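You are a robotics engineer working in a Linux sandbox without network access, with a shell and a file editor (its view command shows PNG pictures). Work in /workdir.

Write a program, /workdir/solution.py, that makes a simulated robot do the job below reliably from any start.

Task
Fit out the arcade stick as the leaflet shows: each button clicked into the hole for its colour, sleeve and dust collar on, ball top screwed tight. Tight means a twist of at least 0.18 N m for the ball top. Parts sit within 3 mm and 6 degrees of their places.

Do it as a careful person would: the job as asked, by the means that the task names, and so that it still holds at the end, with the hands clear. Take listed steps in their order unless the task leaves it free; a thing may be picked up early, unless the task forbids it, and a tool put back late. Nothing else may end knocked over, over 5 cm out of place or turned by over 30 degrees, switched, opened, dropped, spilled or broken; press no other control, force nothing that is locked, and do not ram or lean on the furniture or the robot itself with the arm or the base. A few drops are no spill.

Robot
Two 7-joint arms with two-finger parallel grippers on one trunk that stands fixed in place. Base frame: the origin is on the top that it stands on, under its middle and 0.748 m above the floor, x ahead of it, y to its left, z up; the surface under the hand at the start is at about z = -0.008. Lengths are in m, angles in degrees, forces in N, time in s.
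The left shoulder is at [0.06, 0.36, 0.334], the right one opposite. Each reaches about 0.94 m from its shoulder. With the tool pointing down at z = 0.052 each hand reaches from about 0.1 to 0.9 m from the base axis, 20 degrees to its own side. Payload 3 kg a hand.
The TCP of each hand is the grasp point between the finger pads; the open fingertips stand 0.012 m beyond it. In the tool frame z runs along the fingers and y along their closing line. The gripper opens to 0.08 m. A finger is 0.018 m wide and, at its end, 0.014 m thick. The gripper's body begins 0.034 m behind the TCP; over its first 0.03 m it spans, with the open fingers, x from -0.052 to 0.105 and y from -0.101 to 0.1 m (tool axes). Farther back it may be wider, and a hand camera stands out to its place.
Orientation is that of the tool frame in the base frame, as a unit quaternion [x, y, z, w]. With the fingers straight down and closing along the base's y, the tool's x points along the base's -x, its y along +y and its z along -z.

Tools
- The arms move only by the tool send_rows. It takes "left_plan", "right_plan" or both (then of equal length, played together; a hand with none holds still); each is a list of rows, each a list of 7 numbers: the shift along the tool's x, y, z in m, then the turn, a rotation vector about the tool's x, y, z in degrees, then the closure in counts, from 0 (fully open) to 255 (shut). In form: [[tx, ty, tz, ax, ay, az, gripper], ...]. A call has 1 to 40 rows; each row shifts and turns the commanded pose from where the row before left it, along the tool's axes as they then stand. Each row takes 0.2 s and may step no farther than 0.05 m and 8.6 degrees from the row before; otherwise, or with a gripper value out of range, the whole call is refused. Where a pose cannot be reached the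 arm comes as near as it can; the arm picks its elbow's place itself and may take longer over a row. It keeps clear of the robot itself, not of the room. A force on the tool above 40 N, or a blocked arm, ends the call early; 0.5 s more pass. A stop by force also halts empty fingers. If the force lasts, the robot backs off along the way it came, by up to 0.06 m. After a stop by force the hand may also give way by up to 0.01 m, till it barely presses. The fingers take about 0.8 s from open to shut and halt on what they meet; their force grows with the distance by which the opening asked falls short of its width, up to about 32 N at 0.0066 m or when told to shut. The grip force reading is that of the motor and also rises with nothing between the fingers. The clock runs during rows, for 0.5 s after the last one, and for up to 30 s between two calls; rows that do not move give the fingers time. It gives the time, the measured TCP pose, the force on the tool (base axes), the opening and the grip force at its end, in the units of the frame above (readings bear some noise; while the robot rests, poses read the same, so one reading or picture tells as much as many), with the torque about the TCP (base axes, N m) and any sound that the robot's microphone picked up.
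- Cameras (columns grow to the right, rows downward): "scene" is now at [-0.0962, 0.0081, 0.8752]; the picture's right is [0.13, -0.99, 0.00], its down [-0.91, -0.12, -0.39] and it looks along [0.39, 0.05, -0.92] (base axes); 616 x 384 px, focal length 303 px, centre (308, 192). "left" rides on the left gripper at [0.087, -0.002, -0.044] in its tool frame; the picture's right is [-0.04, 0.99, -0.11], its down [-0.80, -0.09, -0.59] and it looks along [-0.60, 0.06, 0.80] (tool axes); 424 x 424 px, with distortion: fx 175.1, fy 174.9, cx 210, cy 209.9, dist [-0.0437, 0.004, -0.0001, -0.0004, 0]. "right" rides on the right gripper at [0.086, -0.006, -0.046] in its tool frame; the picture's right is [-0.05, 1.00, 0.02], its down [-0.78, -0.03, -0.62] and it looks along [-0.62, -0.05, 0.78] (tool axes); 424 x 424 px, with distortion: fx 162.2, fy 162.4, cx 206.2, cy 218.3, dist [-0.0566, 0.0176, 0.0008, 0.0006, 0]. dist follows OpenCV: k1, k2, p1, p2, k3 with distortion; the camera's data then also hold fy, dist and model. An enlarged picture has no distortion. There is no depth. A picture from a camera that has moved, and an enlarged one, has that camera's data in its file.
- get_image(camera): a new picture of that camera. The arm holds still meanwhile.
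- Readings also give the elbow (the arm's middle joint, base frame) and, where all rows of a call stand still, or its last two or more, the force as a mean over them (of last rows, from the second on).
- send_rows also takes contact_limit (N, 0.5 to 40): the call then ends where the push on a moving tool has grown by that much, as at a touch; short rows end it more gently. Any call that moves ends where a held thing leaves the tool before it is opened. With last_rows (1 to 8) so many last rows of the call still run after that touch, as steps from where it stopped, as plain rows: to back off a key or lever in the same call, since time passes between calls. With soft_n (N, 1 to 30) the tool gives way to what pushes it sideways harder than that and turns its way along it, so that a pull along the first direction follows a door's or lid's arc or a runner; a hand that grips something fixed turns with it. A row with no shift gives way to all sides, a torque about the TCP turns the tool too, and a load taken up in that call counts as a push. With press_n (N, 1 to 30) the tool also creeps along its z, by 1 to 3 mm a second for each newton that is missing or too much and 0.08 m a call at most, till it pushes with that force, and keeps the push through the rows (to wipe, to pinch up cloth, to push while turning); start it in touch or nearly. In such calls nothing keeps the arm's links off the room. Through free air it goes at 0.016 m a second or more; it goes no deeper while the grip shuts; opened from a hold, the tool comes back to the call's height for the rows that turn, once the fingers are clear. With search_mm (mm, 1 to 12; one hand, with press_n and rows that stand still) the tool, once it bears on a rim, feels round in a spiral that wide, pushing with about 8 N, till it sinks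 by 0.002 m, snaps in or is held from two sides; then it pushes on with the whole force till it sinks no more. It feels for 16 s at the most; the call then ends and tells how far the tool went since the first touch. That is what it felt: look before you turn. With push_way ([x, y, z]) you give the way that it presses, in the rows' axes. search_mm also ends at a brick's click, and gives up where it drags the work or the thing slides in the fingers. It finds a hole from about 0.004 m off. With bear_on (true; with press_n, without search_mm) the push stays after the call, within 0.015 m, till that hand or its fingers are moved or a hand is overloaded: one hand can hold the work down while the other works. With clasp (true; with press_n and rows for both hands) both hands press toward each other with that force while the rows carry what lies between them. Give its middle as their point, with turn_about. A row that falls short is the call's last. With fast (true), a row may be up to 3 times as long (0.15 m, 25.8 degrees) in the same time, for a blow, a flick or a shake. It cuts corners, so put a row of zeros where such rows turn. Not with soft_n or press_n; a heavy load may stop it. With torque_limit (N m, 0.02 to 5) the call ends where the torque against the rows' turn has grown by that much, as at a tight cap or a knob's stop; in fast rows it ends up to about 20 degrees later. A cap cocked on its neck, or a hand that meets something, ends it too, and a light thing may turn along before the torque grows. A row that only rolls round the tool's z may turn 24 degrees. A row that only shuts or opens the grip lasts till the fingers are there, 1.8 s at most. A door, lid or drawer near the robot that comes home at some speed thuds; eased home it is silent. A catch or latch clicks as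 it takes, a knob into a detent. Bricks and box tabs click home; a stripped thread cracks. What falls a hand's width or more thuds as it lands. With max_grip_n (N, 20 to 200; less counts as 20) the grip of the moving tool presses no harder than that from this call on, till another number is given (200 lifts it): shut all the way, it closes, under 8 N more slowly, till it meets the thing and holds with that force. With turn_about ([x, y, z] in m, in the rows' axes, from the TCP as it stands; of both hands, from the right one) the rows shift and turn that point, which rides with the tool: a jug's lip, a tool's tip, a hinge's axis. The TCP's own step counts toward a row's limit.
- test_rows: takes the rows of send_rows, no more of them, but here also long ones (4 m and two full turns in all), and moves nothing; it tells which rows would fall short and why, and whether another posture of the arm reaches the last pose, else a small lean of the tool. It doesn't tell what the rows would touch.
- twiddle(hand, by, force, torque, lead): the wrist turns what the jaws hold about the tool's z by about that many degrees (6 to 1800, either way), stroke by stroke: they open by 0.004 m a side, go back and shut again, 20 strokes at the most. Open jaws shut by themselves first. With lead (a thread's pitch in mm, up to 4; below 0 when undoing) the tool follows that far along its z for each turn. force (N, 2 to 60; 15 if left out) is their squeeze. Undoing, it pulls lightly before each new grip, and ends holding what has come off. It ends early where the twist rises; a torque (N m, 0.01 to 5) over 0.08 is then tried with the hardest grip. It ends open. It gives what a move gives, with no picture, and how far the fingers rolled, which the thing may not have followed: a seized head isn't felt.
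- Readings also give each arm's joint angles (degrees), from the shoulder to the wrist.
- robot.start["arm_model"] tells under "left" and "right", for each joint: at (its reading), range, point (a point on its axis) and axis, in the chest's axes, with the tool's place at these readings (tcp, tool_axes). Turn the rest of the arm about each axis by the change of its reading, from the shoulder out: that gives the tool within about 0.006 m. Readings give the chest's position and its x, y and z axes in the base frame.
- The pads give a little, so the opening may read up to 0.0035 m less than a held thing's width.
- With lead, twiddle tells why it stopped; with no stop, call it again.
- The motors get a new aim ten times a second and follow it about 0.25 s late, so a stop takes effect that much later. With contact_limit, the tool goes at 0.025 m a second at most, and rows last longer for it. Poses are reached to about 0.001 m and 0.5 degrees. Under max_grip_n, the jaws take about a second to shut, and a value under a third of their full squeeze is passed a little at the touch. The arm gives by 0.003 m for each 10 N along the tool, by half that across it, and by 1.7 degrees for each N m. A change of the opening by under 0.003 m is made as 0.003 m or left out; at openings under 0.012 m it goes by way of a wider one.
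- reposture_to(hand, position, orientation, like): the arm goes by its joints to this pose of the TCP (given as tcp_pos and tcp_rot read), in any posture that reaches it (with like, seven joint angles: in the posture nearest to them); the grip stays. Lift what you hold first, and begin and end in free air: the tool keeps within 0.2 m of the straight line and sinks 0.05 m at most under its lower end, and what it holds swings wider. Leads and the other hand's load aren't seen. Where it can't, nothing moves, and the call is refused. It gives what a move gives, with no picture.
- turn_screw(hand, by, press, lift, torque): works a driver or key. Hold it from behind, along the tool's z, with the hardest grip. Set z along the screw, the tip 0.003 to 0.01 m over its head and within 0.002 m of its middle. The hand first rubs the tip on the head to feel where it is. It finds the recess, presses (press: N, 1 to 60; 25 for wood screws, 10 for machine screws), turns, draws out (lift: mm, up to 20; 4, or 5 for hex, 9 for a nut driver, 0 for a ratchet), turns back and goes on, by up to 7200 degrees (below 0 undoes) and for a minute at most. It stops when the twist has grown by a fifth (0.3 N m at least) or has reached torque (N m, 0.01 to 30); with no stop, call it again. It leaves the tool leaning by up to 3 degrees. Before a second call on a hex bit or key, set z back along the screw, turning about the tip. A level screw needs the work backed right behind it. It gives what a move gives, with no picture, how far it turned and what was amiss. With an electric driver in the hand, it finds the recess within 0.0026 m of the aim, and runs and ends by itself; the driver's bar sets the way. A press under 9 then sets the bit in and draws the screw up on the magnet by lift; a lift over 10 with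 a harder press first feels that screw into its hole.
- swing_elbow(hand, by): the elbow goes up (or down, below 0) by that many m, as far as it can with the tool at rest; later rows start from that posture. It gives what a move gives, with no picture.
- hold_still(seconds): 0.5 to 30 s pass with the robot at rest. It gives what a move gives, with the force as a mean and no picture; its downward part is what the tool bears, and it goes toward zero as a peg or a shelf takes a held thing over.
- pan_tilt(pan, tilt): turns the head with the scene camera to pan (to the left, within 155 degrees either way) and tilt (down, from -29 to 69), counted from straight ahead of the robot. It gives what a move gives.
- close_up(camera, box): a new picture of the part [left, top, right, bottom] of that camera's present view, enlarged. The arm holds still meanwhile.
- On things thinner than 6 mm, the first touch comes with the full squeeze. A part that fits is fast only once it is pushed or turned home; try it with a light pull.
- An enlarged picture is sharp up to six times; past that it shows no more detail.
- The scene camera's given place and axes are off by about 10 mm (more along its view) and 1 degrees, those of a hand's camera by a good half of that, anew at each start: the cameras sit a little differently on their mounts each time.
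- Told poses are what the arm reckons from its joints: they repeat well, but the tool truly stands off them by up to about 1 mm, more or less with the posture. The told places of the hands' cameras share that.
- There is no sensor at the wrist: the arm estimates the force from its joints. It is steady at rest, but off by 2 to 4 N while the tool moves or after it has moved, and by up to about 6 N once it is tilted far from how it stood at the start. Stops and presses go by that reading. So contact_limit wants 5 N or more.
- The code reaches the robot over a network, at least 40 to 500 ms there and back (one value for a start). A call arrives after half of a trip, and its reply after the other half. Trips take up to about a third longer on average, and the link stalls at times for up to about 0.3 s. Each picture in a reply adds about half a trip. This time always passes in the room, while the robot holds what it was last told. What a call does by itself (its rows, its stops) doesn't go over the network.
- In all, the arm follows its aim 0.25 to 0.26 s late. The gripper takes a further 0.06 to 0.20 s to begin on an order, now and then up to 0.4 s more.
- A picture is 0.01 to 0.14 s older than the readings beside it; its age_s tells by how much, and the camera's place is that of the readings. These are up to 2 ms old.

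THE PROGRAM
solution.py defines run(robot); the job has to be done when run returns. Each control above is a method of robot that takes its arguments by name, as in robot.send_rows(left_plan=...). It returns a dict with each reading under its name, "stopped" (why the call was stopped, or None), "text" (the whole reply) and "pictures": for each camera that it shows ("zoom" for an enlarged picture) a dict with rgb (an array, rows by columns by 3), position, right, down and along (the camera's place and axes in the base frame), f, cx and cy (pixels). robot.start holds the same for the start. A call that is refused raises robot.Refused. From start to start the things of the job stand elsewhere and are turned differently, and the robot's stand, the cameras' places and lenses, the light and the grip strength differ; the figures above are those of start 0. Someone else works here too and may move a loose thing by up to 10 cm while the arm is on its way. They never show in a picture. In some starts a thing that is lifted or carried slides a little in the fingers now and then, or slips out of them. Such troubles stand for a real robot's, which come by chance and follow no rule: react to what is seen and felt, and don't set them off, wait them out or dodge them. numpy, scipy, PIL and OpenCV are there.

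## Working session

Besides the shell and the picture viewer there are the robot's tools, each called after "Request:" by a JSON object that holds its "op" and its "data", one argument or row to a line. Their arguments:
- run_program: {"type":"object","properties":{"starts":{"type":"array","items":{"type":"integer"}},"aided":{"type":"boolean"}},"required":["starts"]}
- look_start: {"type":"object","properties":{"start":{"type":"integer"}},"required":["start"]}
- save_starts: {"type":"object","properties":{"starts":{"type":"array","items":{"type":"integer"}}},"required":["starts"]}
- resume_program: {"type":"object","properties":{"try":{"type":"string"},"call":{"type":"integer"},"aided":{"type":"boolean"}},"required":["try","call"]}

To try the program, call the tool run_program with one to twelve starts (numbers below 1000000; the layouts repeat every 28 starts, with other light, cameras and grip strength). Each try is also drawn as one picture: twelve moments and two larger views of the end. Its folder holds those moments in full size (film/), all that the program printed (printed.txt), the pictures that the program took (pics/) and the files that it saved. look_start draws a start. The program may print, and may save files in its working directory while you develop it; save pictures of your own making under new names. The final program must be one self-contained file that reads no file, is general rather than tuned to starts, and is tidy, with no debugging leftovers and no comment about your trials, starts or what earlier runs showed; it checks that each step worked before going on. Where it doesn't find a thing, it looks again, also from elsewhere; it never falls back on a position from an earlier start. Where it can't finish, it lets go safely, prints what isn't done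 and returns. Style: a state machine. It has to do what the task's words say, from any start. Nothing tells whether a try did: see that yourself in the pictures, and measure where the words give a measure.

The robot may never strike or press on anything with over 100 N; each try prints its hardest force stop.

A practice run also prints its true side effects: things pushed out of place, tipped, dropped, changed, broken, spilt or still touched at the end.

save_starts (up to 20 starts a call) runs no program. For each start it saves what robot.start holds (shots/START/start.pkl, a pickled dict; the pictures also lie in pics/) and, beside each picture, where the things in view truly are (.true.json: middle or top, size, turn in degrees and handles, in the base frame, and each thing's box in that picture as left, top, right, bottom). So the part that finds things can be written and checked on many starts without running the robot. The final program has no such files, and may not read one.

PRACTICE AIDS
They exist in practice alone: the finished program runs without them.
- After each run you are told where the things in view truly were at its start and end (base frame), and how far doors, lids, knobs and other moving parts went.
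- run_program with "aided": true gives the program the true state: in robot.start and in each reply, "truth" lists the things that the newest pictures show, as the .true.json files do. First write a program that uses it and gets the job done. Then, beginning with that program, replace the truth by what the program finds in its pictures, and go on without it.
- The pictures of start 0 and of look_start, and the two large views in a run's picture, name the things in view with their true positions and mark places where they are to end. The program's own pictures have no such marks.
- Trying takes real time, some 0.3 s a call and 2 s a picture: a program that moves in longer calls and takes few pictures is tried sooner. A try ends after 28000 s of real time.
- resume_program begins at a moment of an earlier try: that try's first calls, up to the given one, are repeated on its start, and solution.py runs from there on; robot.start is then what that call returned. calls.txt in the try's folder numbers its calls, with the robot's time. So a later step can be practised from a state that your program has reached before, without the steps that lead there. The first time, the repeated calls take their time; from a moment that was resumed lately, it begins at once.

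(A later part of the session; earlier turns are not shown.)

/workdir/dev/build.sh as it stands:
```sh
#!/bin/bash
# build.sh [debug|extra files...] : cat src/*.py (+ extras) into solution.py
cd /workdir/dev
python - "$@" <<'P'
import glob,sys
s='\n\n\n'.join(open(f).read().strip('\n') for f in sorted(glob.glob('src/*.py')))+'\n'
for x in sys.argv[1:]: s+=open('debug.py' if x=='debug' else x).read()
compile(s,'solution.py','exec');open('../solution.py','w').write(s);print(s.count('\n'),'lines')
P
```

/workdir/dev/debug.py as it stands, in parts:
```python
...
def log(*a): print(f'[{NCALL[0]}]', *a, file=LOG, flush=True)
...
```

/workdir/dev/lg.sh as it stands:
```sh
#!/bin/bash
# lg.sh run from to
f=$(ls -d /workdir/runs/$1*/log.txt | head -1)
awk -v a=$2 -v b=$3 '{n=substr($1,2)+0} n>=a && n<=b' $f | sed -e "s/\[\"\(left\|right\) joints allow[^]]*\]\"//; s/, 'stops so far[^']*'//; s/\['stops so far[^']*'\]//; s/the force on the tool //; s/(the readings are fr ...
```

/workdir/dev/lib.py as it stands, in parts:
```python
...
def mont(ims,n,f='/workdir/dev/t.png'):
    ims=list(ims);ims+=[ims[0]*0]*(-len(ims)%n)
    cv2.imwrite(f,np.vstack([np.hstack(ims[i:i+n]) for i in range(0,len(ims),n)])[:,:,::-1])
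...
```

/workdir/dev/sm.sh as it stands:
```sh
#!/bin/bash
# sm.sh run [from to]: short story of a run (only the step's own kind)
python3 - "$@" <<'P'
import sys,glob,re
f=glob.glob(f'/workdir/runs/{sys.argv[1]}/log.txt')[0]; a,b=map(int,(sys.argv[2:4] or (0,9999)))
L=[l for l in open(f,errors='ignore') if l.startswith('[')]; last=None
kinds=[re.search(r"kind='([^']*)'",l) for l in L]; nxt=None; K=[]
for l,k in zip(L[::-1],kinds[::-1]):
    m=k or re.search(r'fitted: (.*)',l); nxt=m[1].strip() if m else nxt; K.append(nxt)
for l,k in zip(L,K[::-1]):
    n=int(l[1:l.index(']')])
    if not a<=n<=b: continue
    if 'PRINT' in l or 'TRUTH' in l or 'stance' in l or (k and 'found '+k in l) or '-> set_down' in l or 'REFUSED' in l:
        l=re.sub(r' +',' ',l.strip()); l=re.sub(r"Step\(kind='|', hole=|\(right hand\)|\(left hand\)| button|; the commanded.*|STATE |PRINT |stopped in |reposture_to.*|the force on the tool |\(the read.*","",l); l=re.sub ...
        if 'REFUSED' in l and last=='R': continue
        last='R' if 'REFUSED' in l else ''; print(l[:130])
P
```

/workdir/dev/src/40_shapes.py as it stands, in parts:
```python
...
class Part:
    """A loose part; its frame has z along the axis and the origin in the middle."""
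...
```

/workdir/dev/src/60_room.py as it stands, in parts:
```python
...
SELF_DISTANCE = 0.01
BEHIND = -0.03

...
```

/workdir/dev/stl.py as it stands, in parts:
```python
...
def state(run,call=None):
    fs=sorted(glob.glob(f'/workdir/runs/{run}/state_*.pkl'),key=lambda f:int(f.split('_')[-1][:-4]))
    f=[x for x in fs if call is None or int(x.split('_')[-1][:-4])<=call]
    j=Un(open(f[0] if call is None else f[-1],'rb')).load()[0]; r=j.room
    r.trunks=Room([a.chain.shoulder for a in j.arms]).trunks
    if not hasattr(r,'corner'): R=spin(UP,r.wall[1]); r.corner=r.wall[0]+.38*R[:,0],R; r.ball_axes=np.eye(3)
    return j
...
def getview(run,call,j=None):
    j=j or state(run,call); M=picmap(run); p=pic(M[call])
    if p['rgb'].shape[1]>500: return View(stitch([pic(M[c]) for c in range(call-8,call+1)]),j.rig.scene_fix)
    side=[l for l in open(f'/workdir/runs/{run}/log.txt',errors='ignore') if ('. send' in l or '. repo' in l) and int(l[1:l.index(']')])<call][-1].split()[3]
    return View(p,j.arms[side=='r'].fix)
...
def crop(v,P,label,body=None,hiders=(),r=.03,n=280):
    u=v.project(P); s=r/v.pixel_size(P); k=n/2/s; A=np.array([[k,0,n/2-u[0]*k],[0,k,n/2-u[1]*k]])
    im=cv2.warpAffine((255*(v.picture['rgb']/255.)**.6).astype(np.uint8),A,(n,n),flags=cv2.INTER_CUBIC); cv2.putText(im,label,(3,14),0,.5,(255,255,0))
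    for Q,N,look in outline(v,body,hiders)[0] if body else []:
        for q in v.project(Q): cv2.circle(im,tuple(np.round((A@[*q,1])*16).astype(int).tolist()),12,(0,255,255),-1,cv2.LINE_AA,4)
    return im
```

Request:
{"op": "run_program", "data": {
  "starts": [4,0,10,25],
  "aided": true
}}

```text
start 4: the program ran to its end; ended at 925 s after 546 calls; force stops 0; side effects: none; picture: runs/034_start4/film.png
truly, at the start (base frame, m): arcade stick case middle [0.324, 0.223, 0.035], turned -94.0 degrees; dust collar middle [0.489, 0.26, -0.004], turned -114.0 degrees; red arcade button middle [0.261, 0.003, 0.005], turned 1.0 degrees; blue arcade button middle [0.344, 0.465, 0.005], turned -126.0 degrees; green arcade button middle [0.16, -0.023, 0.005], turned 21.0 degrees; yellow arcade button middle [0.409, 0.44, 0.005], turned -25.0 degrees; green arcade button middle [0.486, 0.04, 0.005], turned -55.0 degrees; yellow arcade button middle [0.082, 0.079, 0.005], turned -79.0 degrees; red arcade button middle [0.476, 0.185, 0.005], turned 180.0 degrees; blue arcade button middle [0.171, 0.262, 0.005], turned -21.0 degrees; ball top middle [0.451, 0.112, 0.008], turned -20.0 degrees; dust filter middle [0.403, -0.12, -0.005], turned -56.0 degrees; dust filter middle [0.316, -0.112, -0.005], turned -75.0 degrees; white fan middle [0.449, -0.197, -0.003], turned -36.0 degrees; arcade stick leaflet middle [0.641, 0.372, 0.114], turned -92.0 degrees; dust filter middle [0.231, -0.106, -0.005], turned -71.0 degrees
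truly, at the end (base frame, m): arcade stick case middle [0.324, 0.224, 0.035], turned -94.0 degrees; shaft sleeve middle [0.331, 0.317, 0.057], turned -152.0 degrees; dust collar middle [0.331, 0.316, 0.049], turned -114.0 degrees; red arcade button middle [0.344, 0.224, 0.038], turned 31.0 degrees; blue arcade button middle [0.355, 0.182, 0.038], turned 45.0 degrees; green arcade button middle [0.301, 0.233, 0.038], turned -43.0 degrees; yellow arcade button middle [0.311, 0.191, 0.038], turned -30.0 degrees; green arcade button middle [0.352, 0.14, 0.038], turned -126.0 degrees; yellow arcade button middle [0.337, 0.101, 0.038], turned -72.0 degrees; red arcade button middle [0.308, 0.149, 0.038], turned -164.0 degrees; blue arcade button middle [0.294, 0.109, 0.038], turned 33.0 degrees; ball top middle [0.331, 0.316, 0.087], turned -163.0 degrees; second window handle middle [0.802, 0.063, 0.527], turned to 0.0 degrees (shut 0.0, open 90.0)
truly, parts that move: second window handle turns from 0 (shut) to 90 (open) degrees: 0 at the start, 0 to 0 on the way, 0 at the end; second window sash turns from 0 (shut) to 80 (open) degrees: 0 at the start, 0 to 0 on the way, 0 at the end
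[149] carry: the robot finds no way there
left [] real 696 s cpu 60

start 0: the program ran to its end; ended at 1004 s after 561 calls; force stops 0; side effects: none; picture: runs/034_start0/film.png
truly, at the start (base frame, m): arcade stick case middle [0.261, 0.182, 0.036], turned -96.0 degrees; dust collar middle [0.323, -0.047, -0.002], turned -154.0 degrees; blue arcade button middle [0.196, -0.118, 0.006], turned -100.0 degrees; yellow arcade button middle [0.245, -0.143, 0.006], turned -38.0 degrees; red arcade button middle [0.336, 0.422, 0.006], turned -64.0 degrees; green arcade button middle [0.066, 0.173, 0.006], turned -55.0 degrees; red arcade button middle [0.528, -0.144, 0.006], turned -119.0 degrees; green arcade button middle [0.406, 0.325, 0.006], turned 104.0 degrees; blue arcade button middle [0.216, -0.052, 0.006], turned -68.0 degrees; yellow arcade button middle [0.401, 0.072, 0.006], turned 177.0 degrees; ball top middle [0.43, -0.033, 0.009], turned 144.0 degrees; arcade stick leaflet middle [0.563, 0.325, 0.124], turned -87.0 degrees; dust filter middle [0.403, -0.217, -0.004], turned -90.0 degrees; dust filter middle [0.311, -0.216, -0.004], turned -77.0 degrees; white fan middle [0.429, -0.304, -0.001], turned -81.0 degrees; speed knob middle [0.466, -0.363, 0.001], turned 59.0 degrees
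truly, at the end (base frame, m): arcade stick case middle [0.261, 0.182, 0.036], turned -96.0 degrees; shaft sleeve middle [0.271, 0.274, 0.058], turned -168.0 degrees; dust collar middle [0.27, 0.274, 0.05], turned -138.0 degrees; blue arcade button middle [0.243, 0.109, 0.039], turned -145.0 degrees; yellow arcade button middle [0.228, 0.07, 0.039], turned -29.0 degrees; red arcade button middle [0.238, 0.192, 0.039], turned -30.0 degrees; green arcade button middle [0.248, 0.15, 0.039], turned -133.0 degrees; red arcade button middle [0.287, 0.099, 0.039], turned -60.0 degrees; green arcade button middle [0.271, 0.061, 0.039], turned 103.0 degrees; blue arcade button middle [0.281, 0.183, 0.039], turned -68.0 degrees; yellow arcade button middle [0.291, 0.141, 0.039], turned -120.0 degrees; ball top middle [0.271, 0.274, 0.088], turned 171.0 degrees; second window handle middle [0.777, -0.018, 0.529], turned to 0.0 degrees (shut 0.0, open 90.0)
truly, parts that move: second window handle turns from 0 (shut) to 90 (open) degrees: 0 at the start, 0 to 0 on the way, 0 at the end
[137] grasp: the fingers didn't get the yellow button
left [] real 771 s cpu 80

start 10: the program ran to its end; ended at 847 s after 535 calls; force stops 1, the hardest at 40 N; side effects: none; picture: runs/034_start10/film.png
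truly, at the start (base frame, m): arcade stick case middle [0.261, 0.071, 0.042], turned -90.0 degrees; dust collar middle [0.311, -0.235, 0.003], turned 133.0 degrees; yellow arcade button middle [0.392, 0.217, 0.011], turned 84.0 degrees; blue arcade button middle [0.175, 0.308, 0.011], turned -42.0 degrees; green arcade button middle [0.119, 0.176, 0.011], turned -144.0 degrees; red arcade button middle [0.383, -0.235, 0.011], turned 81.0 degrees; green arcade button middle [0.079, 0.067, 0.011], turned -92.0 degrees; red arcade button middle [-0.017, -0.132, 0.011], turned -46.0 degrees; yellow arcade button middle [0.124, 0.015, 0.011], turned -103.0 degrees; blue arcade button middle [0.214, 0.264, 0.011], turned -134.0 degrees; ball top middle [0.12, -0.15, 0.014], turned -91.0 degrees; arcade stick leaflet middle [0.541, 0.302, 0.126], turned -88.0 degrees; dust filter middle [0.392, -0.3, 0.001], turned -94.0 degrees; white fan middle [0.453, -0.379, 0.004], turned -100.0 degrees; thumb nut middle [0.45, -0.435, 0.003], turned 133.0 degrees; dust filter middle [0.311, -0.305, 0.001], turned -91.0 degrees
truly, at the end (base frame, m): arcade stick case middle [0.261, 0.071, 0.042], turned -90.0 degrees; shaft sleeve middle [0.261, 0.165, 0.064], turned 47.0 degrees; dust collar middle [0.261, 0.165, 0.056], turned 101.0 degrees; yellow arcade button middle [0.281, 0.073, 0.045], turned -177.0 degrees; blue arcade button middle [0.239, -0.046, 0.045], turned -22.0 degrees; green arcade button middle [0.295, -0.01, 0.045], turned -68.0 degrees; red arcade button middle [0.284, -0.051, 0.045], turned 78.0 degrees; green arcade button middle [0.237, 0.079, 0.045], turned -137.0 degrees; red arcade button middle [0.25, 0.037, 0.045], turned -65.0 degrees; yellow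 arcade button middle [0.251, -0.005, 0.045], turned -134.0 degrees; blue arcade button middle [0.295, 0.032, 0.045], turned -148.0 degrees; ball top middle [0.261, 0.165, 0.095], turned 3.0 degrees
truly, parts that move: second window sash turns from 0 (shut) to 80 (open) degrees: 0 at the start, 0 to 0 on the way, 0 at the end
[444] carry: the robot finds no way there
left [] real 728 s cpu 112

start 25: the program ran to its end; ended at 793 s after 550 calls; force stops 1, the hardest at 40 N; side effects: none; picture: runs/034_start25/film.png
truly, at the start (base frame, m): arcade stick case middle [0.287, 0.102, 0.034], turned -91.0 degrees; dust collar middle [0.446, 0.19, -0.002], turned 108.0 degrees; yellow arcade button middle [0.283, -0.183, 0.006], turned -65.0 degrees; green arcade button middle [0.427, -0.008, 0.006], turned -1.0 degrees; red arcade button middle [0.448, 0.115, 0.006], turned 66.0 degrees; blue arcade button middle [0.479, -0.106, 0.006], turned -20.0 degrees; red arcade button middle [0.339, 0.349, 0.006], turned -144.0 degrees; blue arcade button middle [0.129, 0.106, 0.006], turned -28.0 degrees; yellow arcade button middle [0.09, 0.021, 0.006], turned -127.0 degrees; green arcade button middle [0.354, -0.164, 0.006], turned -54.0 degrees; ball top middle [0.166, 0.235, 0.009], turned -9.0 degrees; arcade stick leaflet middle [0.593, 0.206, 0.117], turned -89.0 degrees; white fan middle [0.422, -0.327, 0.0], turned -109.0 degrees; dust filter middle [0.394, -0.246, -0.003], turned -68.0 degrees; speed knob middle [0.433, -0.401, 0.001], turned 49.0 degrees; thumb nut middle [0.377, -0.417, -0.001], turned 71.0 degrees
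truly, at the end (base frame, m): arcade stick case middle [0.287, 0.102, 0.034], turned -91.0 degrees; shaft sleeve middle [0.288, 0.189, 0.055], turned 117.0 degrees; dust collar middle [0.288, 0.189, 0.048], turned 113.0 degrees; yellow arcade button middle [0.306, 0.104, 0.037], turned -33.0 degrees; green arcade button middle [0.318, 0.066, 0.037], turned -51.0 degrees; red arcade button middle [0.317, 0.026, 0.037], turned 121.0 degrees; blue arcade button middle [0.306, -0.011, 0.037], turned -24.0 degrees; red arcade button middle [0.264, 0.11, 0.037], turned 125.0 degrees; blue arcade button middle [0.277, 0.071, 0.037], turned 18.0 degrees; yellow arcade button middle [0.276, 0.032, 0.037], turned -141.0 degrees; green arcade button middle [0.265, -0.006, 0.037], turned -119.0 degrees; ball top middle [0.288, 0.189, 0.084], turned 5.0 degrees
[321] grasp: row 5 : the held thing left the tool
left [] real 660 s cpu 80
```

```bash
cd /workdir/dev; sed -i 's/^BEHIND = -0.03/BEHIND = -0.05/' src/60_room.py; grep -h -E "above|rose|reached|over 40" ../runs/034_start{10,25}/log.txt | grep -v "as was asked" | cut -c1-220 | head -5; ls ../runs/034_start4/film | tail -4; ./sm.sh 034_start4 | grep -E "sleeve|REFUSED|carry:" | head; ./sm.sh 034_start10 420 460;  grep -h -B3 -A3 "STATE -> tighten" ../runs/034_start4/log.txt | cut -c1-200
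```

```text
08_596s.png
09_697s.png
10_816s.png
11_925s.png
[146] . REFUSED 
[149] carry: the robot finds no way there
[395] found sleeve [549 191 -2.8] tilt 90 s 0.63
[401] found sleeve [ 92 550 3.5] tilt 0.0 s 0.93 err [-0.6 -0.3 -0.5] truetilt 0
[402] stance sleeveNone) left cost 13 pitch -15 yaw -45 [ 92 550 14]
[410] found sleeve [ 93 550 3.2] tilt 0.0 s 1.00 err [ 0.2 -0.3 -0.8] truetilt 0
[420] stance sleeveNone) left cost 5.8 pitch -15 yaw -80 [331 315 68]
[429] fitted: sleeve
[424] fitted: collar
[428] stance ball topNone) left cost 7.7 pitch 0 yaw -90 [ 118 -149 16]
[433] found ball top [ 119 -149 13] tilt 0.0 s 1.00 err [-0.8 0.3 -0.2] truetilt 0
[441] . REFUSED 
[444] carry: the robot finds no way there
[448] . REFUSED 
[451] stance ball topNone) left cost 5.0 pitch -0 yaw -60 [260 166 106 ]
```

View /workdir/runs/034_start4/film.png

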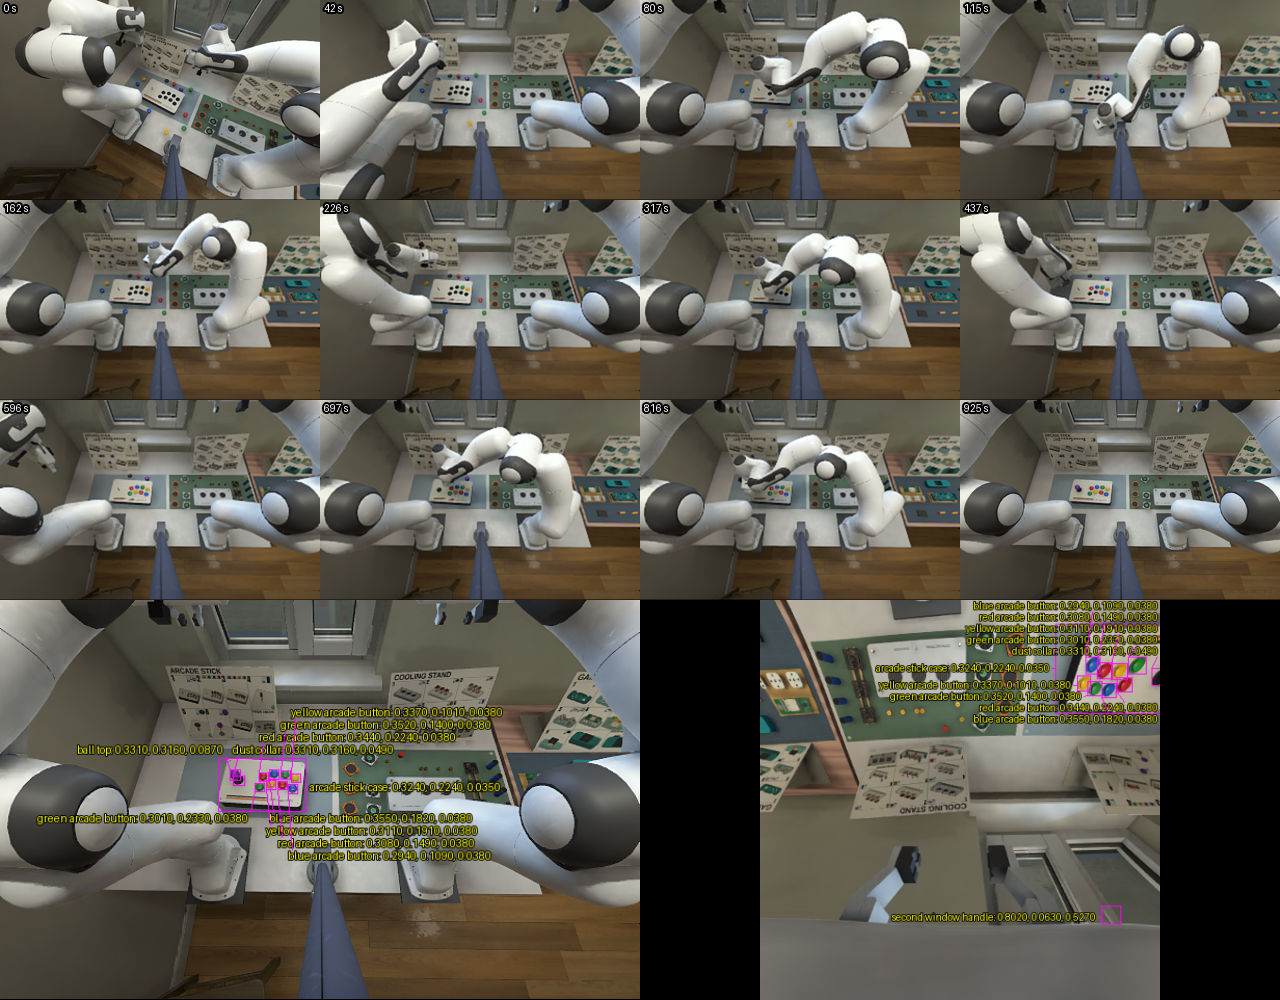

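```bash
cd /workdir/dev; ./build.sh debug; grep -h " 40\| 41" ../runs/034_start{10,25}/log.txt | grep "row " | cut -c1-260 | head -4; tail -22 ../runs/034_start4/log.txt | cut -c1-190; rm -rf /tmp/src_ctx6a; cp -r src /tmp/src_ctx6a
```

```text
2165 lines
[252]    . send r 3  t 331.4 [238.9 -46.4  71.3] F [-1.1 -1.6  5.8] Mz -0.01 op 0.0  row 2 : passed its limit at 40 N  ['heard: snap']
[297]    . test ["left hand would fall short: row 1 (row 1: the arm would meet the robot's body; short by 0.103 m and 40.0 degrees; another posture of the arm reaches the last pose)"]
[198]    . send l 3  t 257.8 [305.7 104.4  62.8] F [ 0.  -0.5 -0.8] Mz 0.12 op 0.0  row 2 : passed its limit at 40 N  ['heard: snap']
[321]    . send r 7  t 404.4 [129.1 104.5  72.7] F [-0.1  0.4 -1.1] Mz 0.04 op 0.0  row 5 : the held thing left the tool 
[531]    . send r 2  t 890.5 [331.  316.4  92.1] F [1.8 1.5 2.7] Mz -0.01 op 0.0455   
[532]    . send r 19  t 895.2 [330.8 315.9  91.8] F [-0.2  2.3  3.7] Mz -0.06 op 0.0455   
[533]    . send r 2  t 897.2 [330.7 316.   91.5] F [-0.3  2.2  3. ] Mz -0.14 op 0.0343   
[534]    . send r 19 {'torque_limit': 0.35} t 901.0 [330.5 316.2  91.3] F [ 0.4 -0.9  3.8] Mz -0.19 op 0.0343  row 9 : the torque grew by the amount asked 
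[535]    . send r 7  t 903.2 [330.5 316.3  91.3] F [-1.1 -0.7  4.6] Mz 0.21 op 0.0343   
[536]    . send r 2  t 905.3 [330.4 316.2  90.1] F [0.  1.  2.8] Mz 0.04 op 0.0462   
[536] STATE -> stroke cpu 0.0
[537]    . send r 12  t 908.4 [330.8 315.5  90.4] F [0.1 1.  3.6] Mz 0.03 op 0.0462   
[538]    . send r 2  t 910.2 [331.  315.6  90.7] F [0.3 1.6 3.3] Mz 0.08 op 0.0343   
[539]    . send r 19 {'torque_limit': 0.35} t 911.8 [330.8 315.5  90.7] F [0.3 0.1 2.8] Mz -0.29 op 0.0343  row 3 : the torque grew by the amount asked 
[540]    . send r 7  t 913.9 [330.8 315.5  90.7] F [0.3 1.  3.6] Mz 0.44 op 0.0343   
[541]    . send r 2  t 915.2 [330.8 315.6  90.7] F [-0.4  1.3  3.3] Mz 0.01 op 0.0462   
[542]    . send r 6  t 917.2 [330.4 315.7 145.4] F [0.3 1.2 2.8] Mz -0.12 op 0.0462   
[542] STATE -> check_seat cpu 0.0
[543]   fit is_seated ball top [330.7 315.6  86.3] tilt 0.0 s 1.00 err [-0.3 -0.4 -0.7] truetilt 0 moved [-0.1 -0.7 -1. ]
[543] STATE -> tick_off cpu 0.0
[543] PRINT fitted: ball top
[543] STATE -> choose cpu 0.0
[543] STATE -> finish cpu 0.0
[544]    . repo r 0  t 920.3 [475.6  23.7 216.2] F [0.1 1.2 3.6] Mz 0.1 op 0.0462 [  19   34   35   92  -28   94 -127]  
[545]    . repo r 0  t 922.8 [ 517.1 -141.8  399.9] F [0.4 0.4 2.6] Mz -0.22 op 0.0462 [  8   3  22 103 -10  94 -61]  
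[546]    . repo r 0  t 925.2 [ 449.8 -280.   549.8] F [0.5 0.9 3.3] Mz 0.07 op 0.0462 [ -8 -28  14 114   7  94   5]  
```

Request:
{"op": "run_program", "data": {
  "starts": [2,23,5,14,21,1,13,15],
  "aided": true
}}

```text
start 2: the program ran to its end; ended at 1011 s after 688 calls; force stops 0; side effects: none; picture: runs/035_start2/film.png
truly, at the start (base frame, m): arcade stick case middle [0.26, 0.082, 0.035], turned 177.0 degrees; dust collar middle [0.386, -0.13, -0.001], turned 33.0 degrees; red arcade button middle [0.503, -0.131, 0.007], turned -146.0 degrees; blue arcade button middle [0.133, -0.162, 0.007], turned -117.0 degrees; green arcade button middle [0.078, -0.209, 0.007], turned -130.0 degrees; yellow arcade button middle [0.235, 0.264, 0.007], turned -14.0 degrees; green arcade button middle [0.325, -0.064, 0.007], turned -40.0 degrees; yellow arcade button middle [0.154, 0.223, 0.007], turned 166.0 degrees; red arcade button middle [0.334, -0.172, 0.007], turned -94.0 degrees; blue arcade button middle [0.32, -0.218, 0.007], turned -144.0 degrees; ball top middle [0.432, 0.319, 0.01], turned 98.0 degrees; arcade stick leaflet middle [0.576, 0.177, 0.118], turned -93.0 degrees; dust filter middle [0.364, -0.348, -0.003], turned -98.0 degrees; white fan middle [0.386, -0.445, 0.001], turned -50.0 degrees; dust filter middle [0.275, -0.337, -0.003], turned -126.0 degrees; speed knob middle [0.424, -0.508, 0.002], turned 83.0 degrees
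truly, at the end (base frame, m): arcade stick case middle [0.26, 0.082, 0.035], turned 176.0 degrees; shaft sleeve middle [0.348, 0.077, 0.056], turned -35.0 degrees; dust collar middle [0.348, 0.077, 0.049], turned 38.0 degrees; red arcade button middle [0.26, 0.063, 0.038], turned -161.0 degrees; blue arcade button middle [0.151, 0.11, 0.038], turned 19.0 degrees; green arcade button middle [0.268, 0.105, 0.038], turned -135.0 degrees; yellow arcade button middle [0.143, 0.068, 0.038], turned -44.0 degrees; green arcade button middle [0.181, 0.055, 0.038], turned 31.0 degrees; yellow arcade button middle [0.228, 0.094, 0.038], turned 72.0 degrees; red arcade button middle [0.188, 0.096, 0.038], turned 176.0 degrees; blue arcade button middle [0.221, 0.052, 0.038], turned -28.0 degrees; ball top middle [0.347, 0.077, 0.085], turned -87.0 degrees; second window handle middle [0.745, -0.163, 0.53], turned to 0.0 degrees (shut 0.0, open 90.0); second window sash middle [0.818, -0.267, 0.743], turned to 0.0 degrees (shut 0.0, open 80.0)
truly, parts that move: second window sash turns from 0 (shut) to 80 (open) degrees: 0 at the start, 0 to 0 on the way, 0 at the end; second window handle turns from 0 (shut) to 90 (open) degrees: 0 at the start, 0 to 0 on the way, 0 at the end
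[145] carry: the robot finds no way there
[229] carry: the robot finds no way there
[233] carry: the robot finds no way there
[237] carry: the robot finds no way there
[262] carry: the robot finds no way there
[266] carry: the robot finds no way there
[271] carry: the robot finds no way there
left [] real 851 s cpu 88

start 23: the program ran to its end; ended at 1062 s after 663 calls; force stops 2, the hardest at 46 N; side effects: none; picture: runs/035_start23/film.png
truly, at the start (base frame, m): arcade stick case middle [0.231, 0.572, 0.038], turned 1.0 degrees; dust collar middle [0.489, 0.419, 0.0], turned -33.0 degrees; green arcade button middle [0.115, 0.115, 0.008], turned -94.0 degrees; red arcade button middle [0.485, 0.247, 0.008], turned 2.0 degrees; yellow arcade button middle [0.339, 0.233, 0.008], turned 173.0 degrees; blue arcade button middle [0.456, 0.059, 0.008], turned -104.0 degrees; yellow arcade button middle [0.354, 0.032, 0.008], turned 2.0 degrees; blue arcade button middle [0.417, 0.357, 0.008], turned 36.0 degrees; green arcade button middle [0.492, 0.578, 0.008], turned -54.0 degrees; red arcade button middle [0.246, 0.262, 0.008], turned -172.0 degrees; ball top middle [0.432, 0.298, 0.011], turned -108.0 degrees; dust filter middle [0.406, -0.067, -0.002], turned -112.0 degrees; dust filter middle [0.324, -0.047, -0.002], turned -119.0 degrees; white fan middle [0.415, -0.166, 0.001], turned -48.0 degrees; white fan middle [0.329, -0.14, 0.001], turned -105.0 degrees; dust filter middle [0.23, -0.038, -0.002], turned -116.0 degrees
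truly, at the end (base frame, m): arcade stick case middle [0.231, 0.572, 0.038], turned 0.0 degrees; dust collar middle [0.138, 0.571, 0.052], turned -43.0 degrees; green arcade button middle [0.306, 0.563, 0.041], turned -78.0 degrees; red arcade button middle [0.269, 0.606, 0.041], turned -4.0 degrees; yellow arcade button middle [0.223, 0.548, 0.041], turned -138.0 degrees; blue arcade button middle [0.351, 0.595, 0.041], turned -103.0 degrees; yellow arcade button middle [0.311, 0.607, 0.041], turned -87.0 degrees; blue arcade button middle [0.264, 0.562, 0.041], turned 115.0 degrees; green arcade button middle [0.228, 0.592, 0.041], turned -78.0 degrees; red arcade button middle [0.346, 0.551, 0.041], turned -123.0 degrees; ball top middle [0.138, 0.572, 0.09], turned -134.0 degrees; second window handle middle [0.81, 0.074, 0.53], turned to 0.0 degrees (shut 0.0, open 90.0)
truly, parts that move: second window handle turns from 0 (shut) to 90 (open) degrees: 0 at the start, 0 to 0 on the way, 0 at the end; second window sash turns from 0 (shut) to 80 (open) degrees: 0 at the start, 0 to 0 on the way, 0 at the end
[120] insert: the yellow button has slid in the fingers
[200] carry: the robot finds no way there
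[205] carry: the robot finds no way there
[209] carry: the robot finds no way there
[213] set_down: row 11 : the held thing left the tool
[352] grasp: row 5 : the held thing left the tool
[385] carry: the robot finds no way there
left [] real 868 s cpu 134

start 5: the program ran to its end; ended at 961 s after 556 calls; force stops 1, the hardest at 40 N; side effects: none; picture: runs/035_start5/film.png
truly, at the start (base frame, m): arcade stick case middle [0.229, -0.016, 0.035], turned -106.0 degrees; shaft sleeve middle [0.379, 0.02, 0.008], turned -27.0 degrees; dust collar middle [0.37, -0.248, 0.001], turned 151.0 degrees; red arcade button middle [0.422, 0.154, 0.008], turned 155.0 degrees; blue arcade button middle [0.4, 0.068, 0.008], turned 123.0 degrees; green arcade button middle [0.213, -0.212, 0.008], turned -89.0 degrees; yellow arcade button middle [0.415, -0.037, 0.008], turned -176.0 degrees; green arcade button middle [0.438, -0.154, 0.008], turned -32.0 degrees; yellow arcade button middle [0.531, -0.153, 0.008], turned -93.0 degrees; red arcade button middle [0.128, -0.162, 0.008], turned -138.0 degrees; blue arcade button middle [0.317, 0.255, 0.008], turned -166.0 degrees; ball top middle [0.351, 0.182, 0.011], turned 1.0 degrees; arcade stick leaflet middle [0.603, 0.154, 0.127], turned -104.0 degrees; dust filter middle [0.35, -0.366, 0.0], turned -100.0 degrees; white fan middle [0.39, -0.452, 0.003], turned -141.0 degrees
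truly, at the end (base frame, m): arcade stick case middle [0.229, -0.014, 0.035], turned -106.0 degrees; shaft sleeve middle [0.343, 0.021, 0.008], turned -37.0 degrees; dust collar middle [0.251, 0.064, 0.047], turned 138.0 degrees; red arcade button middle [0.247, -0.018, 0.037], turned 76.0 degrees; blue arcade button middle [0.249, -0.056, 0.037], turned 164.0 degrees; green arcade button middle [0.211, -0.002, 0.037], turned -28.0 degrees; yellow arcade button middle [0.219, -0.123, 0.037], turned -176.0 degrees; green arcade button middle [0.238, -0.092, 0.037], turned 8.0 degrees; yellow arcade button middle [0.212, -0.041, 0.037], turned -93.0 degrees; red arcade button middle [0.202, -0.076, 0.037], turned 172.0 degrees; blue arcade button middle [0.182, -0.108, 0.037], turned -162.0 degrees; ball top middle [0.252, 0.064, 0.081], turned -57.0 degrees; second window handle middle [0.764, -0.242, 0.532], turned to 0.0 degrees (shut 0.0, open 90.0); second window sash middle [0.824, -0.354, 0.745], turned to 0.0 degrees (shut 0.0, open 80.0)
truly, parts that move: second window sash turns from 0 (shut) to 80 (open) degrees: 0 at the start, 0 to 0 on the way, 0 at the end; second window handle turns from 0 (shut) to 90 (open) degrees: 0 at the start, 0 to 0 on the way, 0 at the end
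[228] carry: the robot finds no way there
[275] insert: the red button has slid in the fingers
[386] grasp: row 7 : the held thing left the tool
[412] grasp: the fingers didn't get the collar
left [] real 746 s cpu 61

start 14: the program ran to its end; ended at 871 s after 533 calls; force stops 1, the hardest at 44 N; side effects: none; picture: runs/035_start14/film.png
truly, at the start (base frame, m): arcade stick case middle [0.324, 0.034, 0.043], turned -95.0 degrees; shaft sleeve middle [0.071, -0.221, 0.013], turned -31.0 degrees; dust collar middle [0.503, 0.101, 0.006], turned -115.0 degrees; green arcade button middle [0.252, 0.286, 0.014], turned -172.0 degrees; red arcade button middle [0.381, -0.247, 0.014], turned -116.0 degrees; yellow arcade button middle [0.487, -0.013, 0.014], turned 104.0 degrees; blue arcade button middle [0.173, -0.115, 0.014], turned -77.0 degrees; yellow arcade button middle [0.209, 0.177, 0.014], turned -25.0 degrees; blue arcade button middle [0.265, -0.188, 0.014], turned 83.0 degrees; green arcade button middle [0.396, 0.278, 0.014], turned 42.0 degrees; red arcade button middle [0.501, -0.083, 0.014], turned 169.0 degrees; ball top middle [0.409, -0.191, 0.017], turned 26.0 degrees; arcade stick leaflet middle [0.659, 0.169, 0.127], turned -97.0 degrees
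truly, at the end (base frame, m): arcade stick case middle [0.324, 0.034, 0.043], turned -95.0 degrees; shaft sleeve middle [0.331, 0.124, 0.064], turned -112.0 degrees; dust collar middle [0.332, 0.123, 0.056], turned -112.0 degrees; green arcade button middle [0.308, -0.038, 0.046], turned -113.0 degrees; red arcade button middle [0.294, -0.076, 0.046], turned 170.0 degrees; yellow arcade button middle [0.351, -0.046, 0.046], turned 34.0 degrees; blue arcade button middle [0.336, -0.084, 0.046], turned -78.0 degrees; yellow arcade button middle [0.302, 0.043, 0.046], turned -75.0 degrees; blue arcade button middle [0.312, 0.003, 0.046], turned 75.0 degrees; green arcade button middle [0.344, 0.035, 0.046], turned 88.0 degrees; red arcade button middle [0.354, -0.006, 0.046], turned -111.0 degrees; ball top middle [0.331, 0.123, 0.094], turned 153.0 degrees; second window handle middle [0.791, -0.187, 0.537], turned to 0.0 degrees (shut 0.0, open 90.0)
truly, parts that move: second window sash turns from 0 (shut) to 80 (open) degrees: 0 at the start, 0 to 0 on the way, 0 at the end; second window handle turns from 0 (shut) to 90 (open) degrees: 0 at the start, 0 to 0 on the way, 0 at the end
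[74] grasp: the fingers didn't get the blue button
left [] real 676 s cpu 59

start 21: the program ran to its end; ended at 713 s after 483 calls; force stops 0; side effects: none; picture: runs/035_start21/film.png
truly, at the start (base frame, m): arcade stick case middle [0.376, 0.083, 0.033], turned -171.0 degrees; dust collar middle [0.083, -0.084, -0.003], turned -57.0 degrees; blue arcade button middle [0.201, 0.277, 0.005], turned 99.0 degrees; green arcade button middle [0.584, -0.195, 0.005], turned -153.0 degrees; yellow arcade button middle [0.356, -0.187, 0.005], turned -172.0 degrees; red arcade button middle [0.245, 0.187, 0.005], turned 68.0 degrees; yellow arcade button middle [0.382, -0.08, 0.005], turned -45.0 degrees; red arcade button middle [0.157, -0.238, 0.005], turned -110.0 degrees; blue arcade button middle [0.364, 0.249, 0.005], turned 176.0 degrees; green arcade button middle [0.475, -0.058, 0.005], turned -27.0 degrees; ball top middle [0.132, 0.203, 0.008], turned 54.0 degrees; arcade stick leaflet middle [0.634, 0.156, 0.12], turned -89.0 degrees
truly, at the end (base frame, m): arcade stick case middle [0.376, 0.083, 0.033], turned -171.0 degrees; shaft sleeve middle [0.461, 0.097, 0.054], turned 123.0 degrees; dust collar middle [0.462, 0.097, 0.046], turned -56.0 degrees; blue arcade button middle [0.305, 0.081, 0.036], turned 87.0 degrees; green arcade button middle [0.345, 0.046, 0.036], turned -92.0 degrees; yellow arcade button middle [0.379, 0.106, 0.036], turned 159.0 degrees; red arcade button middle [0.268, 0.045, 0.036], turned 72.0 degrees; yellow arcade button middle [0.306, 0.04, 0.036], turned 34.0 degrees; red arcade button middle [0.343, 0.088, 0.036], turned 151.0 degrees; blue arcade button middle [0.381, 0.065,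 0.036], turned -104.0 degrees; green arcade button middle [0.266, 0.086, 0.036], turned -14.0 degrees; ball top middle [0.461, 0.096, 0.082], turned 112.0 degrees
[243] insert: the blue button has slid in the fingers
left [] real 594 s cpu 50

start 1: the program ran to its end; ended at 1064 s after 561 calls; force stops 1, the hardest at 40 N; side effects: none; picture: runs/035_start1/film.png
truly, at the start (base frame, m): arcade stick case middle [0.329, 0.148, 0.04], turned 105.0 degrees; dust collar middle [0.518, -0.045, 0.005], turned 42.0 degrees; red arcade button middle [0.53, -0.149, 0.013], turned 164.0 degrees; yellow arcade button middle [0.219, -0.232, 0.013], turned 80.0 degrees; green arcade button middle [0.263, 0.384, 0.013], turned -141.0 degrees; blue arcade button middle [0.141, 0.038, 0.013], turned 165.0 degrees; green arcade button middle [0.36, -0.127, 0.013], turned -108.0 degrees; blue arcade button middle [0.16, 0.213, 0.013], turned 125.0 degrees; red arcade button middle [0.432, -0.081, 0.013], turned -17.0 degrees; yellow arcade button middle [0.068, -0.156, 0.013], turned -2.0 degrees; ball top middle [0.365, 0.367, 0.015], turned -26.0 degrees; arcade stick leaflet middle [0.598, 0.236, 0.128], turned -87.0 degrees; second window handle middle [0.8, -0.043, 0.537], turned to 0.0 degrees (shut 0.0, open 90.0); dust filter middle [0.433, -0.263, 0.004], turned -107.0 degrees; white fan middle [0.46, -0.358, 0.007], turned -75.0 degrees; speed knob middle [0.519, -0.45, 0.009], turned 73.0 degrees
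truly, at the end (base frame, m): arcade stick case middle [0.329, 0.147, 0.04], turned 105.0 degrees; shaft sleeve middle [0.35, 0.067, 0.059], turned 118.0 degrees; dust collar middle [0.35, 0.067, 0.052], turned 37.0 degrees; red arcade button middle [0.312, 0.141, 0.042], turned 110.0 degrees; yellow arcade button middle [0.291, 0.173, 0.042], turned 136.0 degrees; green arcade button middle [0.351, 0.146, 0.042], turned -143.0 degrees; blue arcade button middle [0.282, 0.247, 0.042], turned 164.0 degrees; green arcade button middle [0.281, 0.209, 0.042], turned -73.0 degrees; blue arcade button middle [0.33, 0.179, 0.042], turned 49.0 degrees; red arcade button middle [0.321, 0.215, 0.042], turned 67.0 degrees; yellow arcade button middle [0.321, 0.252, 0.042], turned -40.0 degrees; ball top middle [0.35, 0.067, 0.086], turned -96.0 degrees
truly, parts that move: second window handle turns from 0 (shut) to 90 (open) degrees: 0 at the start, 0 to 0 on the way, 0 at the end; second window sash turns from 0 (shut) to 80 (open) degrees: 0 at the start, 0 to 0 on the way, 0 at the end
[150] carry: the robot finds no way there
[154] carry: the robot finds no way there
[158] carry: the robot finds no way there
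[183] carry: the robot finds no way there
left [] real 831 s cpu 64

start 13: the program ran to its end; ended at 1064 s after 613 calls; force stops 0; side effects: none; picture: runs/035_start13/film.png
truly, at the start (base frame, m): arcade stick case middle [0.224, 0.05, 0.034], turned 100.0 degrees; dust collar middle [0.453, -0.182, -0.003], turned -153.0 degrees; red arcade button middle [0.315, 0.342, 0.005], turned -26.0 degrees; blue arcade button middle [0.518, -0.219, 0.005], turned -126.0 degrees; green arcade button middle [0.429, 0.2, 0.005], turned -95.0 degrees; yellow arcade button middle [0.285, 0.266, 0.005], turned 91.0 degrees; green arcade button middle [0.326, -0.225, 0.005], turned -42.0 degrees; yellow arcade button middle [0.39, -0.033, 0.005], turned -39.0 degrees; red arcade button middle [0.39, -0.225, 0.005], turned -29.0 degrees; blue arcade button middle [0.263, -0.168, 0.005], turned 105.0 degrees; ball top middle [0.42, 0.053, 0.008], turned 167.0 degrees; arcade stick leaflet middle [0.622, 0.14, 0.119], turned -90.0 degrees
truly, at the end (base frame, m): arcade stick case middle [0.188, 0.116, 0.034], turned 99.0 degrees; shaft sleeve middle [0.047, -0.041, -0.002], turned 90.0 degrees; dust collar middle [0.202, 0.028, 0.047], turned -148.0 degrees; red arcade button middle [0.186, 0.189, 0.036], turned -69.0 degrees; blue arcade button middle [0.15, 0.148, 0.036], turned -21.0 degrees; green arcade button middle [0.143, 0.187, 0.036], turned -65.0 degrees; yellow arcade button middle [0.148, 0.227, 0.036], turned 57.0 degrees; green arcade button middle [0.212, 0.113, 0.036], turned -107.0 degrees; yellow arcade button middle [0.193, 0.15, 0.036], turned -19.0 degrees; red arcade button middle [0.169, 0.111, 0.036], turned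 -80.0 degrees; blue arcade button middle [0.191, 0.229, 0.036], turned -14.0 degrees; ball top middle [0.202, 0.029, 0.084], turned -153.0 degrees; second window handle middle [0.775, -0.177, 0.528], turned to 0.0 degrees (shut 0.0, open 90.0); second window sash middle [0.841, -0.286, 0.741], turned to 0.0 degrees (shut 0.0, open 80.0)
truly, parts that move: second window sash turns from 0 (shut) to 80 (open) degrees: 0 at the start, 0 to 0 on the way, 0 at the end; second window handle turns from 0 (shut) to 90 (open) degrees: 0 at the start, 0 to 0 on the way, 0 at the end
[60] calibrate: the views of the case don't agree
[427] carry: stopped : the held thing left the tool
left [] real 790 s cpu 96

start 15: the program ran to its end; ended at 992 s after 527 calls; force stops 0; side effects: none; picture: runs/035_start15/film.png
truly, at the start (base frame, m): arcade stick case middle [0.319, 0.048, 0.033], turned -91.0 degrees; shaft sleeve middle [0.397, -0.177, 0.004], turned 61.0 degrees; dust collar middle [0.592, -0.215, -0.003], turned 122.0 degrees; yellow arcade button middle [0.254, -0.171, 0.005], turned -147.0 degrees; blue arcade button middle [0.175, 0.196, 0.005], turned 93.0 degrees; green arcade button middle [0.163, 0.094, 0.005], turned 17.0 degrees; red arcade button middle [0.313, -0.215, 0.005], turned -94.0 degrees; green arcade button middle [0.442, -0.077, 0.005], turned -25.0 degrees; red arcade button middle [0.445, 0.084, 0.005], turned -136.0 degrees; yellow arcade button middle [0.17, -0.066, 0.005], turned 40.0 degrees; blue arcade button middle [0.365, 0.266, 0.005], turned -73.0 degrees; ball top middle [0.221, -0.231, 0.008], turned -73.0 degrees; speed knob middle [0.463, -0.462, 0.0], turned 132.0 degrees; arcade stick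 leaflet middle [0.631, 0.174, 0.122], turned -85.0 degrees; white fan middle [0.403, -0.431, -0.001], turned -94.0 degrees; thumb nut middle [0.43, -0.547, -0.002], turned 131.0 degrees
truly, at the end (base frame, m): arcade stick case middle [0.319, 0.049, 0.033], turned -91.0 degrees; shaft sleeve middle [0.321, 0.135, 0.053], turned 87.0 degrees; dust collar middle [0.321, 0.134, 0.046], turned 127.0 degrees; yellow arcade button middle [0.337, 0.05, 0.036], turned -137.0 degrees; blue arcade button middle [0.296, -0.058, 0.036], turned 145.0 degrees; green arcade button middle [0.296, 0.056, 0.036], turned -7.0 degrees; red arcade button middle [0.308, 0.018, 0.036], turned -100.0 degrees; green arcade button middle [0.348, -0.027, 0.036], turned -110.0 degrees; red arcade button middle [0.337, -0.064, 0.036], turned -136.0 degrees; yellow arcade button middle [0.308, -0.022, 0.036], turned 40.0 degrees; blue arcade button middle [0.349, 0.012, 0.036], turned -69.0 degrees; ball top middle [0.321, 0.134, 0.082], turned 59.0 degrees; second window handle middle [0.802, -0.175, 0.528], turned to 0.0 degrees (shut 0.0, open 90.0)
truly, parts that move: second window handle turns from 0 (shut) to 90 (open) degrees: 0 at the start, 0 to 0 on the way, 0 at the end
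[110] grasp: the fingers didn't get the green button
left [] real 764 s cpu 61
```

```bash
cd /workdir/dev; grep -h "fit is_seated" ../runs/03[45]_start*/log.txt | awk '{k=$4; for(i=1;i<=NF;i++) if($i=="s") s=$(i+1); if(k!="sleeve"&&k!="collar"&&k!="ball") k="button"; a[k]=a[k]" "s} END{for(k in a) print k, a[k]}' | sed 's/ 1.00/ 1/g; s/ 0\./ ./g'; rm -f t.png; python - <<'P'
from stl import *
ims=[]
for run in ('035_start5','035_start13','035_start23','035_start2'):
    for l in open(f'/workdir/runs/{run}/log.txt'):
        m=re.match(r'\[(\d+)\] +fit is_seated (sleeve|collar|ball top) \[(.*?)\] tilt \S+ s (\S+)',l)
        if m:
            c=int(m[1]); P=np.array(m[3].split(),float)/1e3; j=state(run,c); v=getview(run,c,j)
            ims.append(crop(v,P,f'{run[4:]} {m[2]} {m[4]}',Part(m[2],j.room.case.scale,P),r=.035,n=220))
mont(ims,6)
P
```

```text
ball  1 1 1 1 1 1 1 1 1 1 1 1
button  .80 .78 .21 .79 .77 .77 .73 .72 .78 .76 .77 .76 .79 .75 .76 .67 .69 .75 .73 .81 .77 .75 .33 .98 .21 .21 .69 .76 .78 .79 .73 .77 .78 .79 .73 .72 .78 .80 .74 .75 .75 .78 .77 .75 .74 .77 .79 .74 .73 .74 .77 .73 .29 .76 .78 .73 .76 .74 .69 .79 .79 .73 .33 .75 .78 .74 .78 .76 .74 .74 .80 .71 .84 .76 .72 .74 .85 .75 .73 .79 .73 .71 .77 .74 .78 .74 .77 .82 .76 .16 .75 .74 .77 .38 .76 .82 .73 .75 .76 .75 .77 .72 .74 .77
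collar  .74 .72 .82 .76 .76 .78 .75 .79 .75 .76 .71 .17 .80
sleeve  .36 .85 .89 .86 .38 .88 .94 .38 .50 .31 .57 .88 .90 .93 .81 .90 .55
```

View /workdir/dev/t.png

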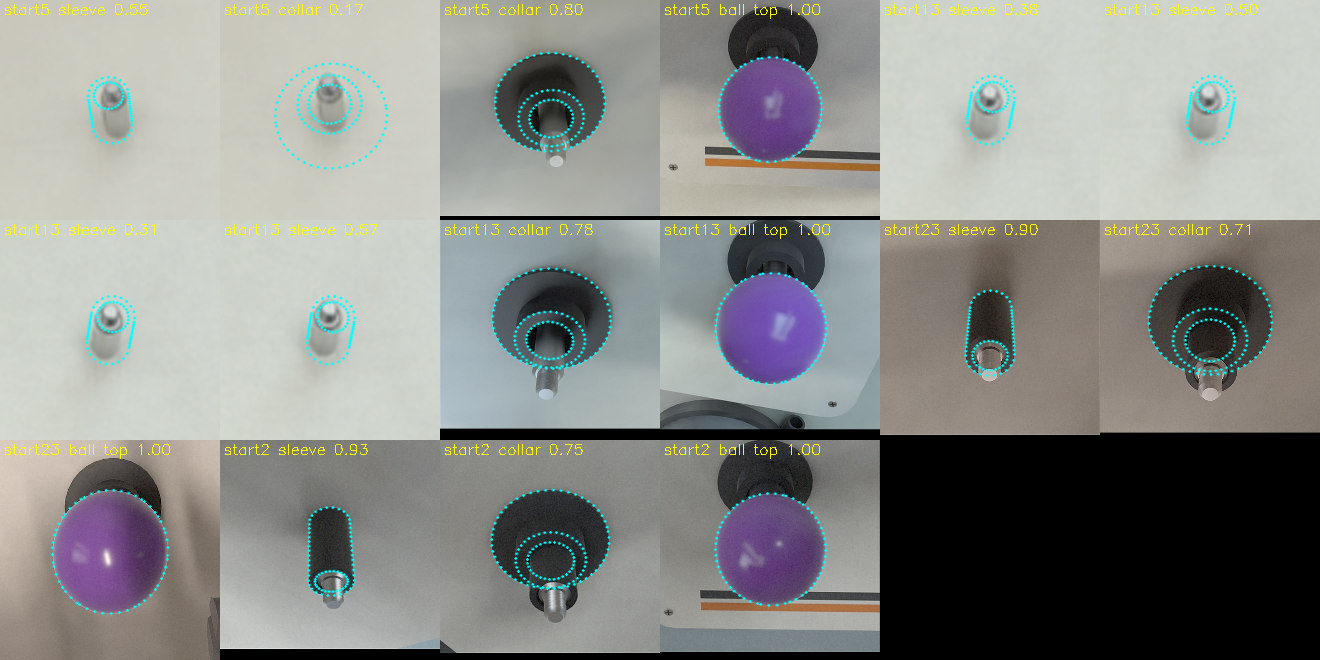

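```bash
cd /workdir/dev; for r in 035_start2 035_start23 035_start1 035_start5 034_start4 034_start10; do echo $r $(grep -c REFUSED ../runs/$r/log.txt); done; ./lg.sh 035_start1 146 156 250 | grep -v "fit \|STATE"; ./lg.sh 035_start2 225 231 250 | grep -v "fit \|STATE"
```

```text
035_start2 23
035_start23 13
035_start1 6
035_start5 2
034_start4 2
034_start10 4
[147] . repo l 0 t 266.7 [ 280.9 -248. 193.1] F [ 1.1 1.5 -1.3] Mz -0.17 op 0.0295 [ 30 28 39 115 9 31 -32] 
[148] . repo l 0 t 268.7 [ 383. -221. 271.4] F [-0.9 -0.7 -0.6] Mz -0.24 op 0.0295 [ 16 20 46 119 47 20 -68] 
[149] . repo l 0 t 271.1 [428.9 -44.9 163.5] F [-0.4 -1.1 1.1] Mz -0.09 op 0.0295 [ 6 19 49 133 92 -2 -120] 
[150] . REFUSED reposture_to {'position': [0.291, 0.174, 0.099], 'like': [-9.045, 20.698, 58.078, 146.365, 140.408, -28.309, -176.579]} left it found no way there; nothing moved
[150] PRINT carry: the robot finds no way there
[151] . send l 2 t 272.9 [428.9 -45.2 163.6] F [-0.3 -1.1 1.2] Mz -0.08 op 0.0295 
[152] . send l 1 t 274.0 [428.9 -45.2 163.6] F [-0.4 -1.1 1.3] Mz -0.06 op 0.0295 
[154] . REFUSED reposture_to {'position': [0.291, 0.174, 0.099], 'like': [-0.767, 17.881, 47.931, 144.79, 149.13, -26.718, -176.063]} left it found no way there; nothing moved
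[154] PRINT carry: the robot finds no way there
[155] . send l 2 t 277.2 [428.9 -45.2 163.6] F [-0.4 -1.2 1.2] Mz -0.05 op 0.0295 
[156] . send l 1 t 278.3 [428.9 -45.2 163.6] F [-0.5 -1.2 1.2] Mz -0.08 op 0.0295 
[225] . repo l 0 t 297.8 [ 145.9 -182.3 140.8] F [0.5 1. 1.8] Mz 0.03 op 0.0318 [ 45 18 38 138 41 9 -80] 
[226] . REFUSED reposture_to {'position': [0.197, -0.086, 0.141], 'like': [27.055, 14.802, 56.811, 143.142, 98.113, -9.683, -132.637]} left it found no way there; nothing moved
[228] . send l 6 t 299.8 [197.1 -85.7 141.8] F [ 1.9 -1.8 0.3] Mz -0.02 op 0.0318 
[229] . REFUSED reposture_to {'position': [0.151, 0.109, 0.097], 'like': [16.324, 18.111, 64.643, 152.158, 139.493, -25.813, -162.517]} left it found no way there; nothing moved
[229] PRINT carry: the robot finds no way there
[230] . send l 2 t 300.8 [197. -85.9 141.5] F [ 1.9 -1.8 0.3] Mz -0.01 op 0.0318 
[231] . send l 1 t 301.6 [197. -85.9 141.5] F [ 1.8 -1.7 0.3] Mz -0.01 op 0.0318 
```

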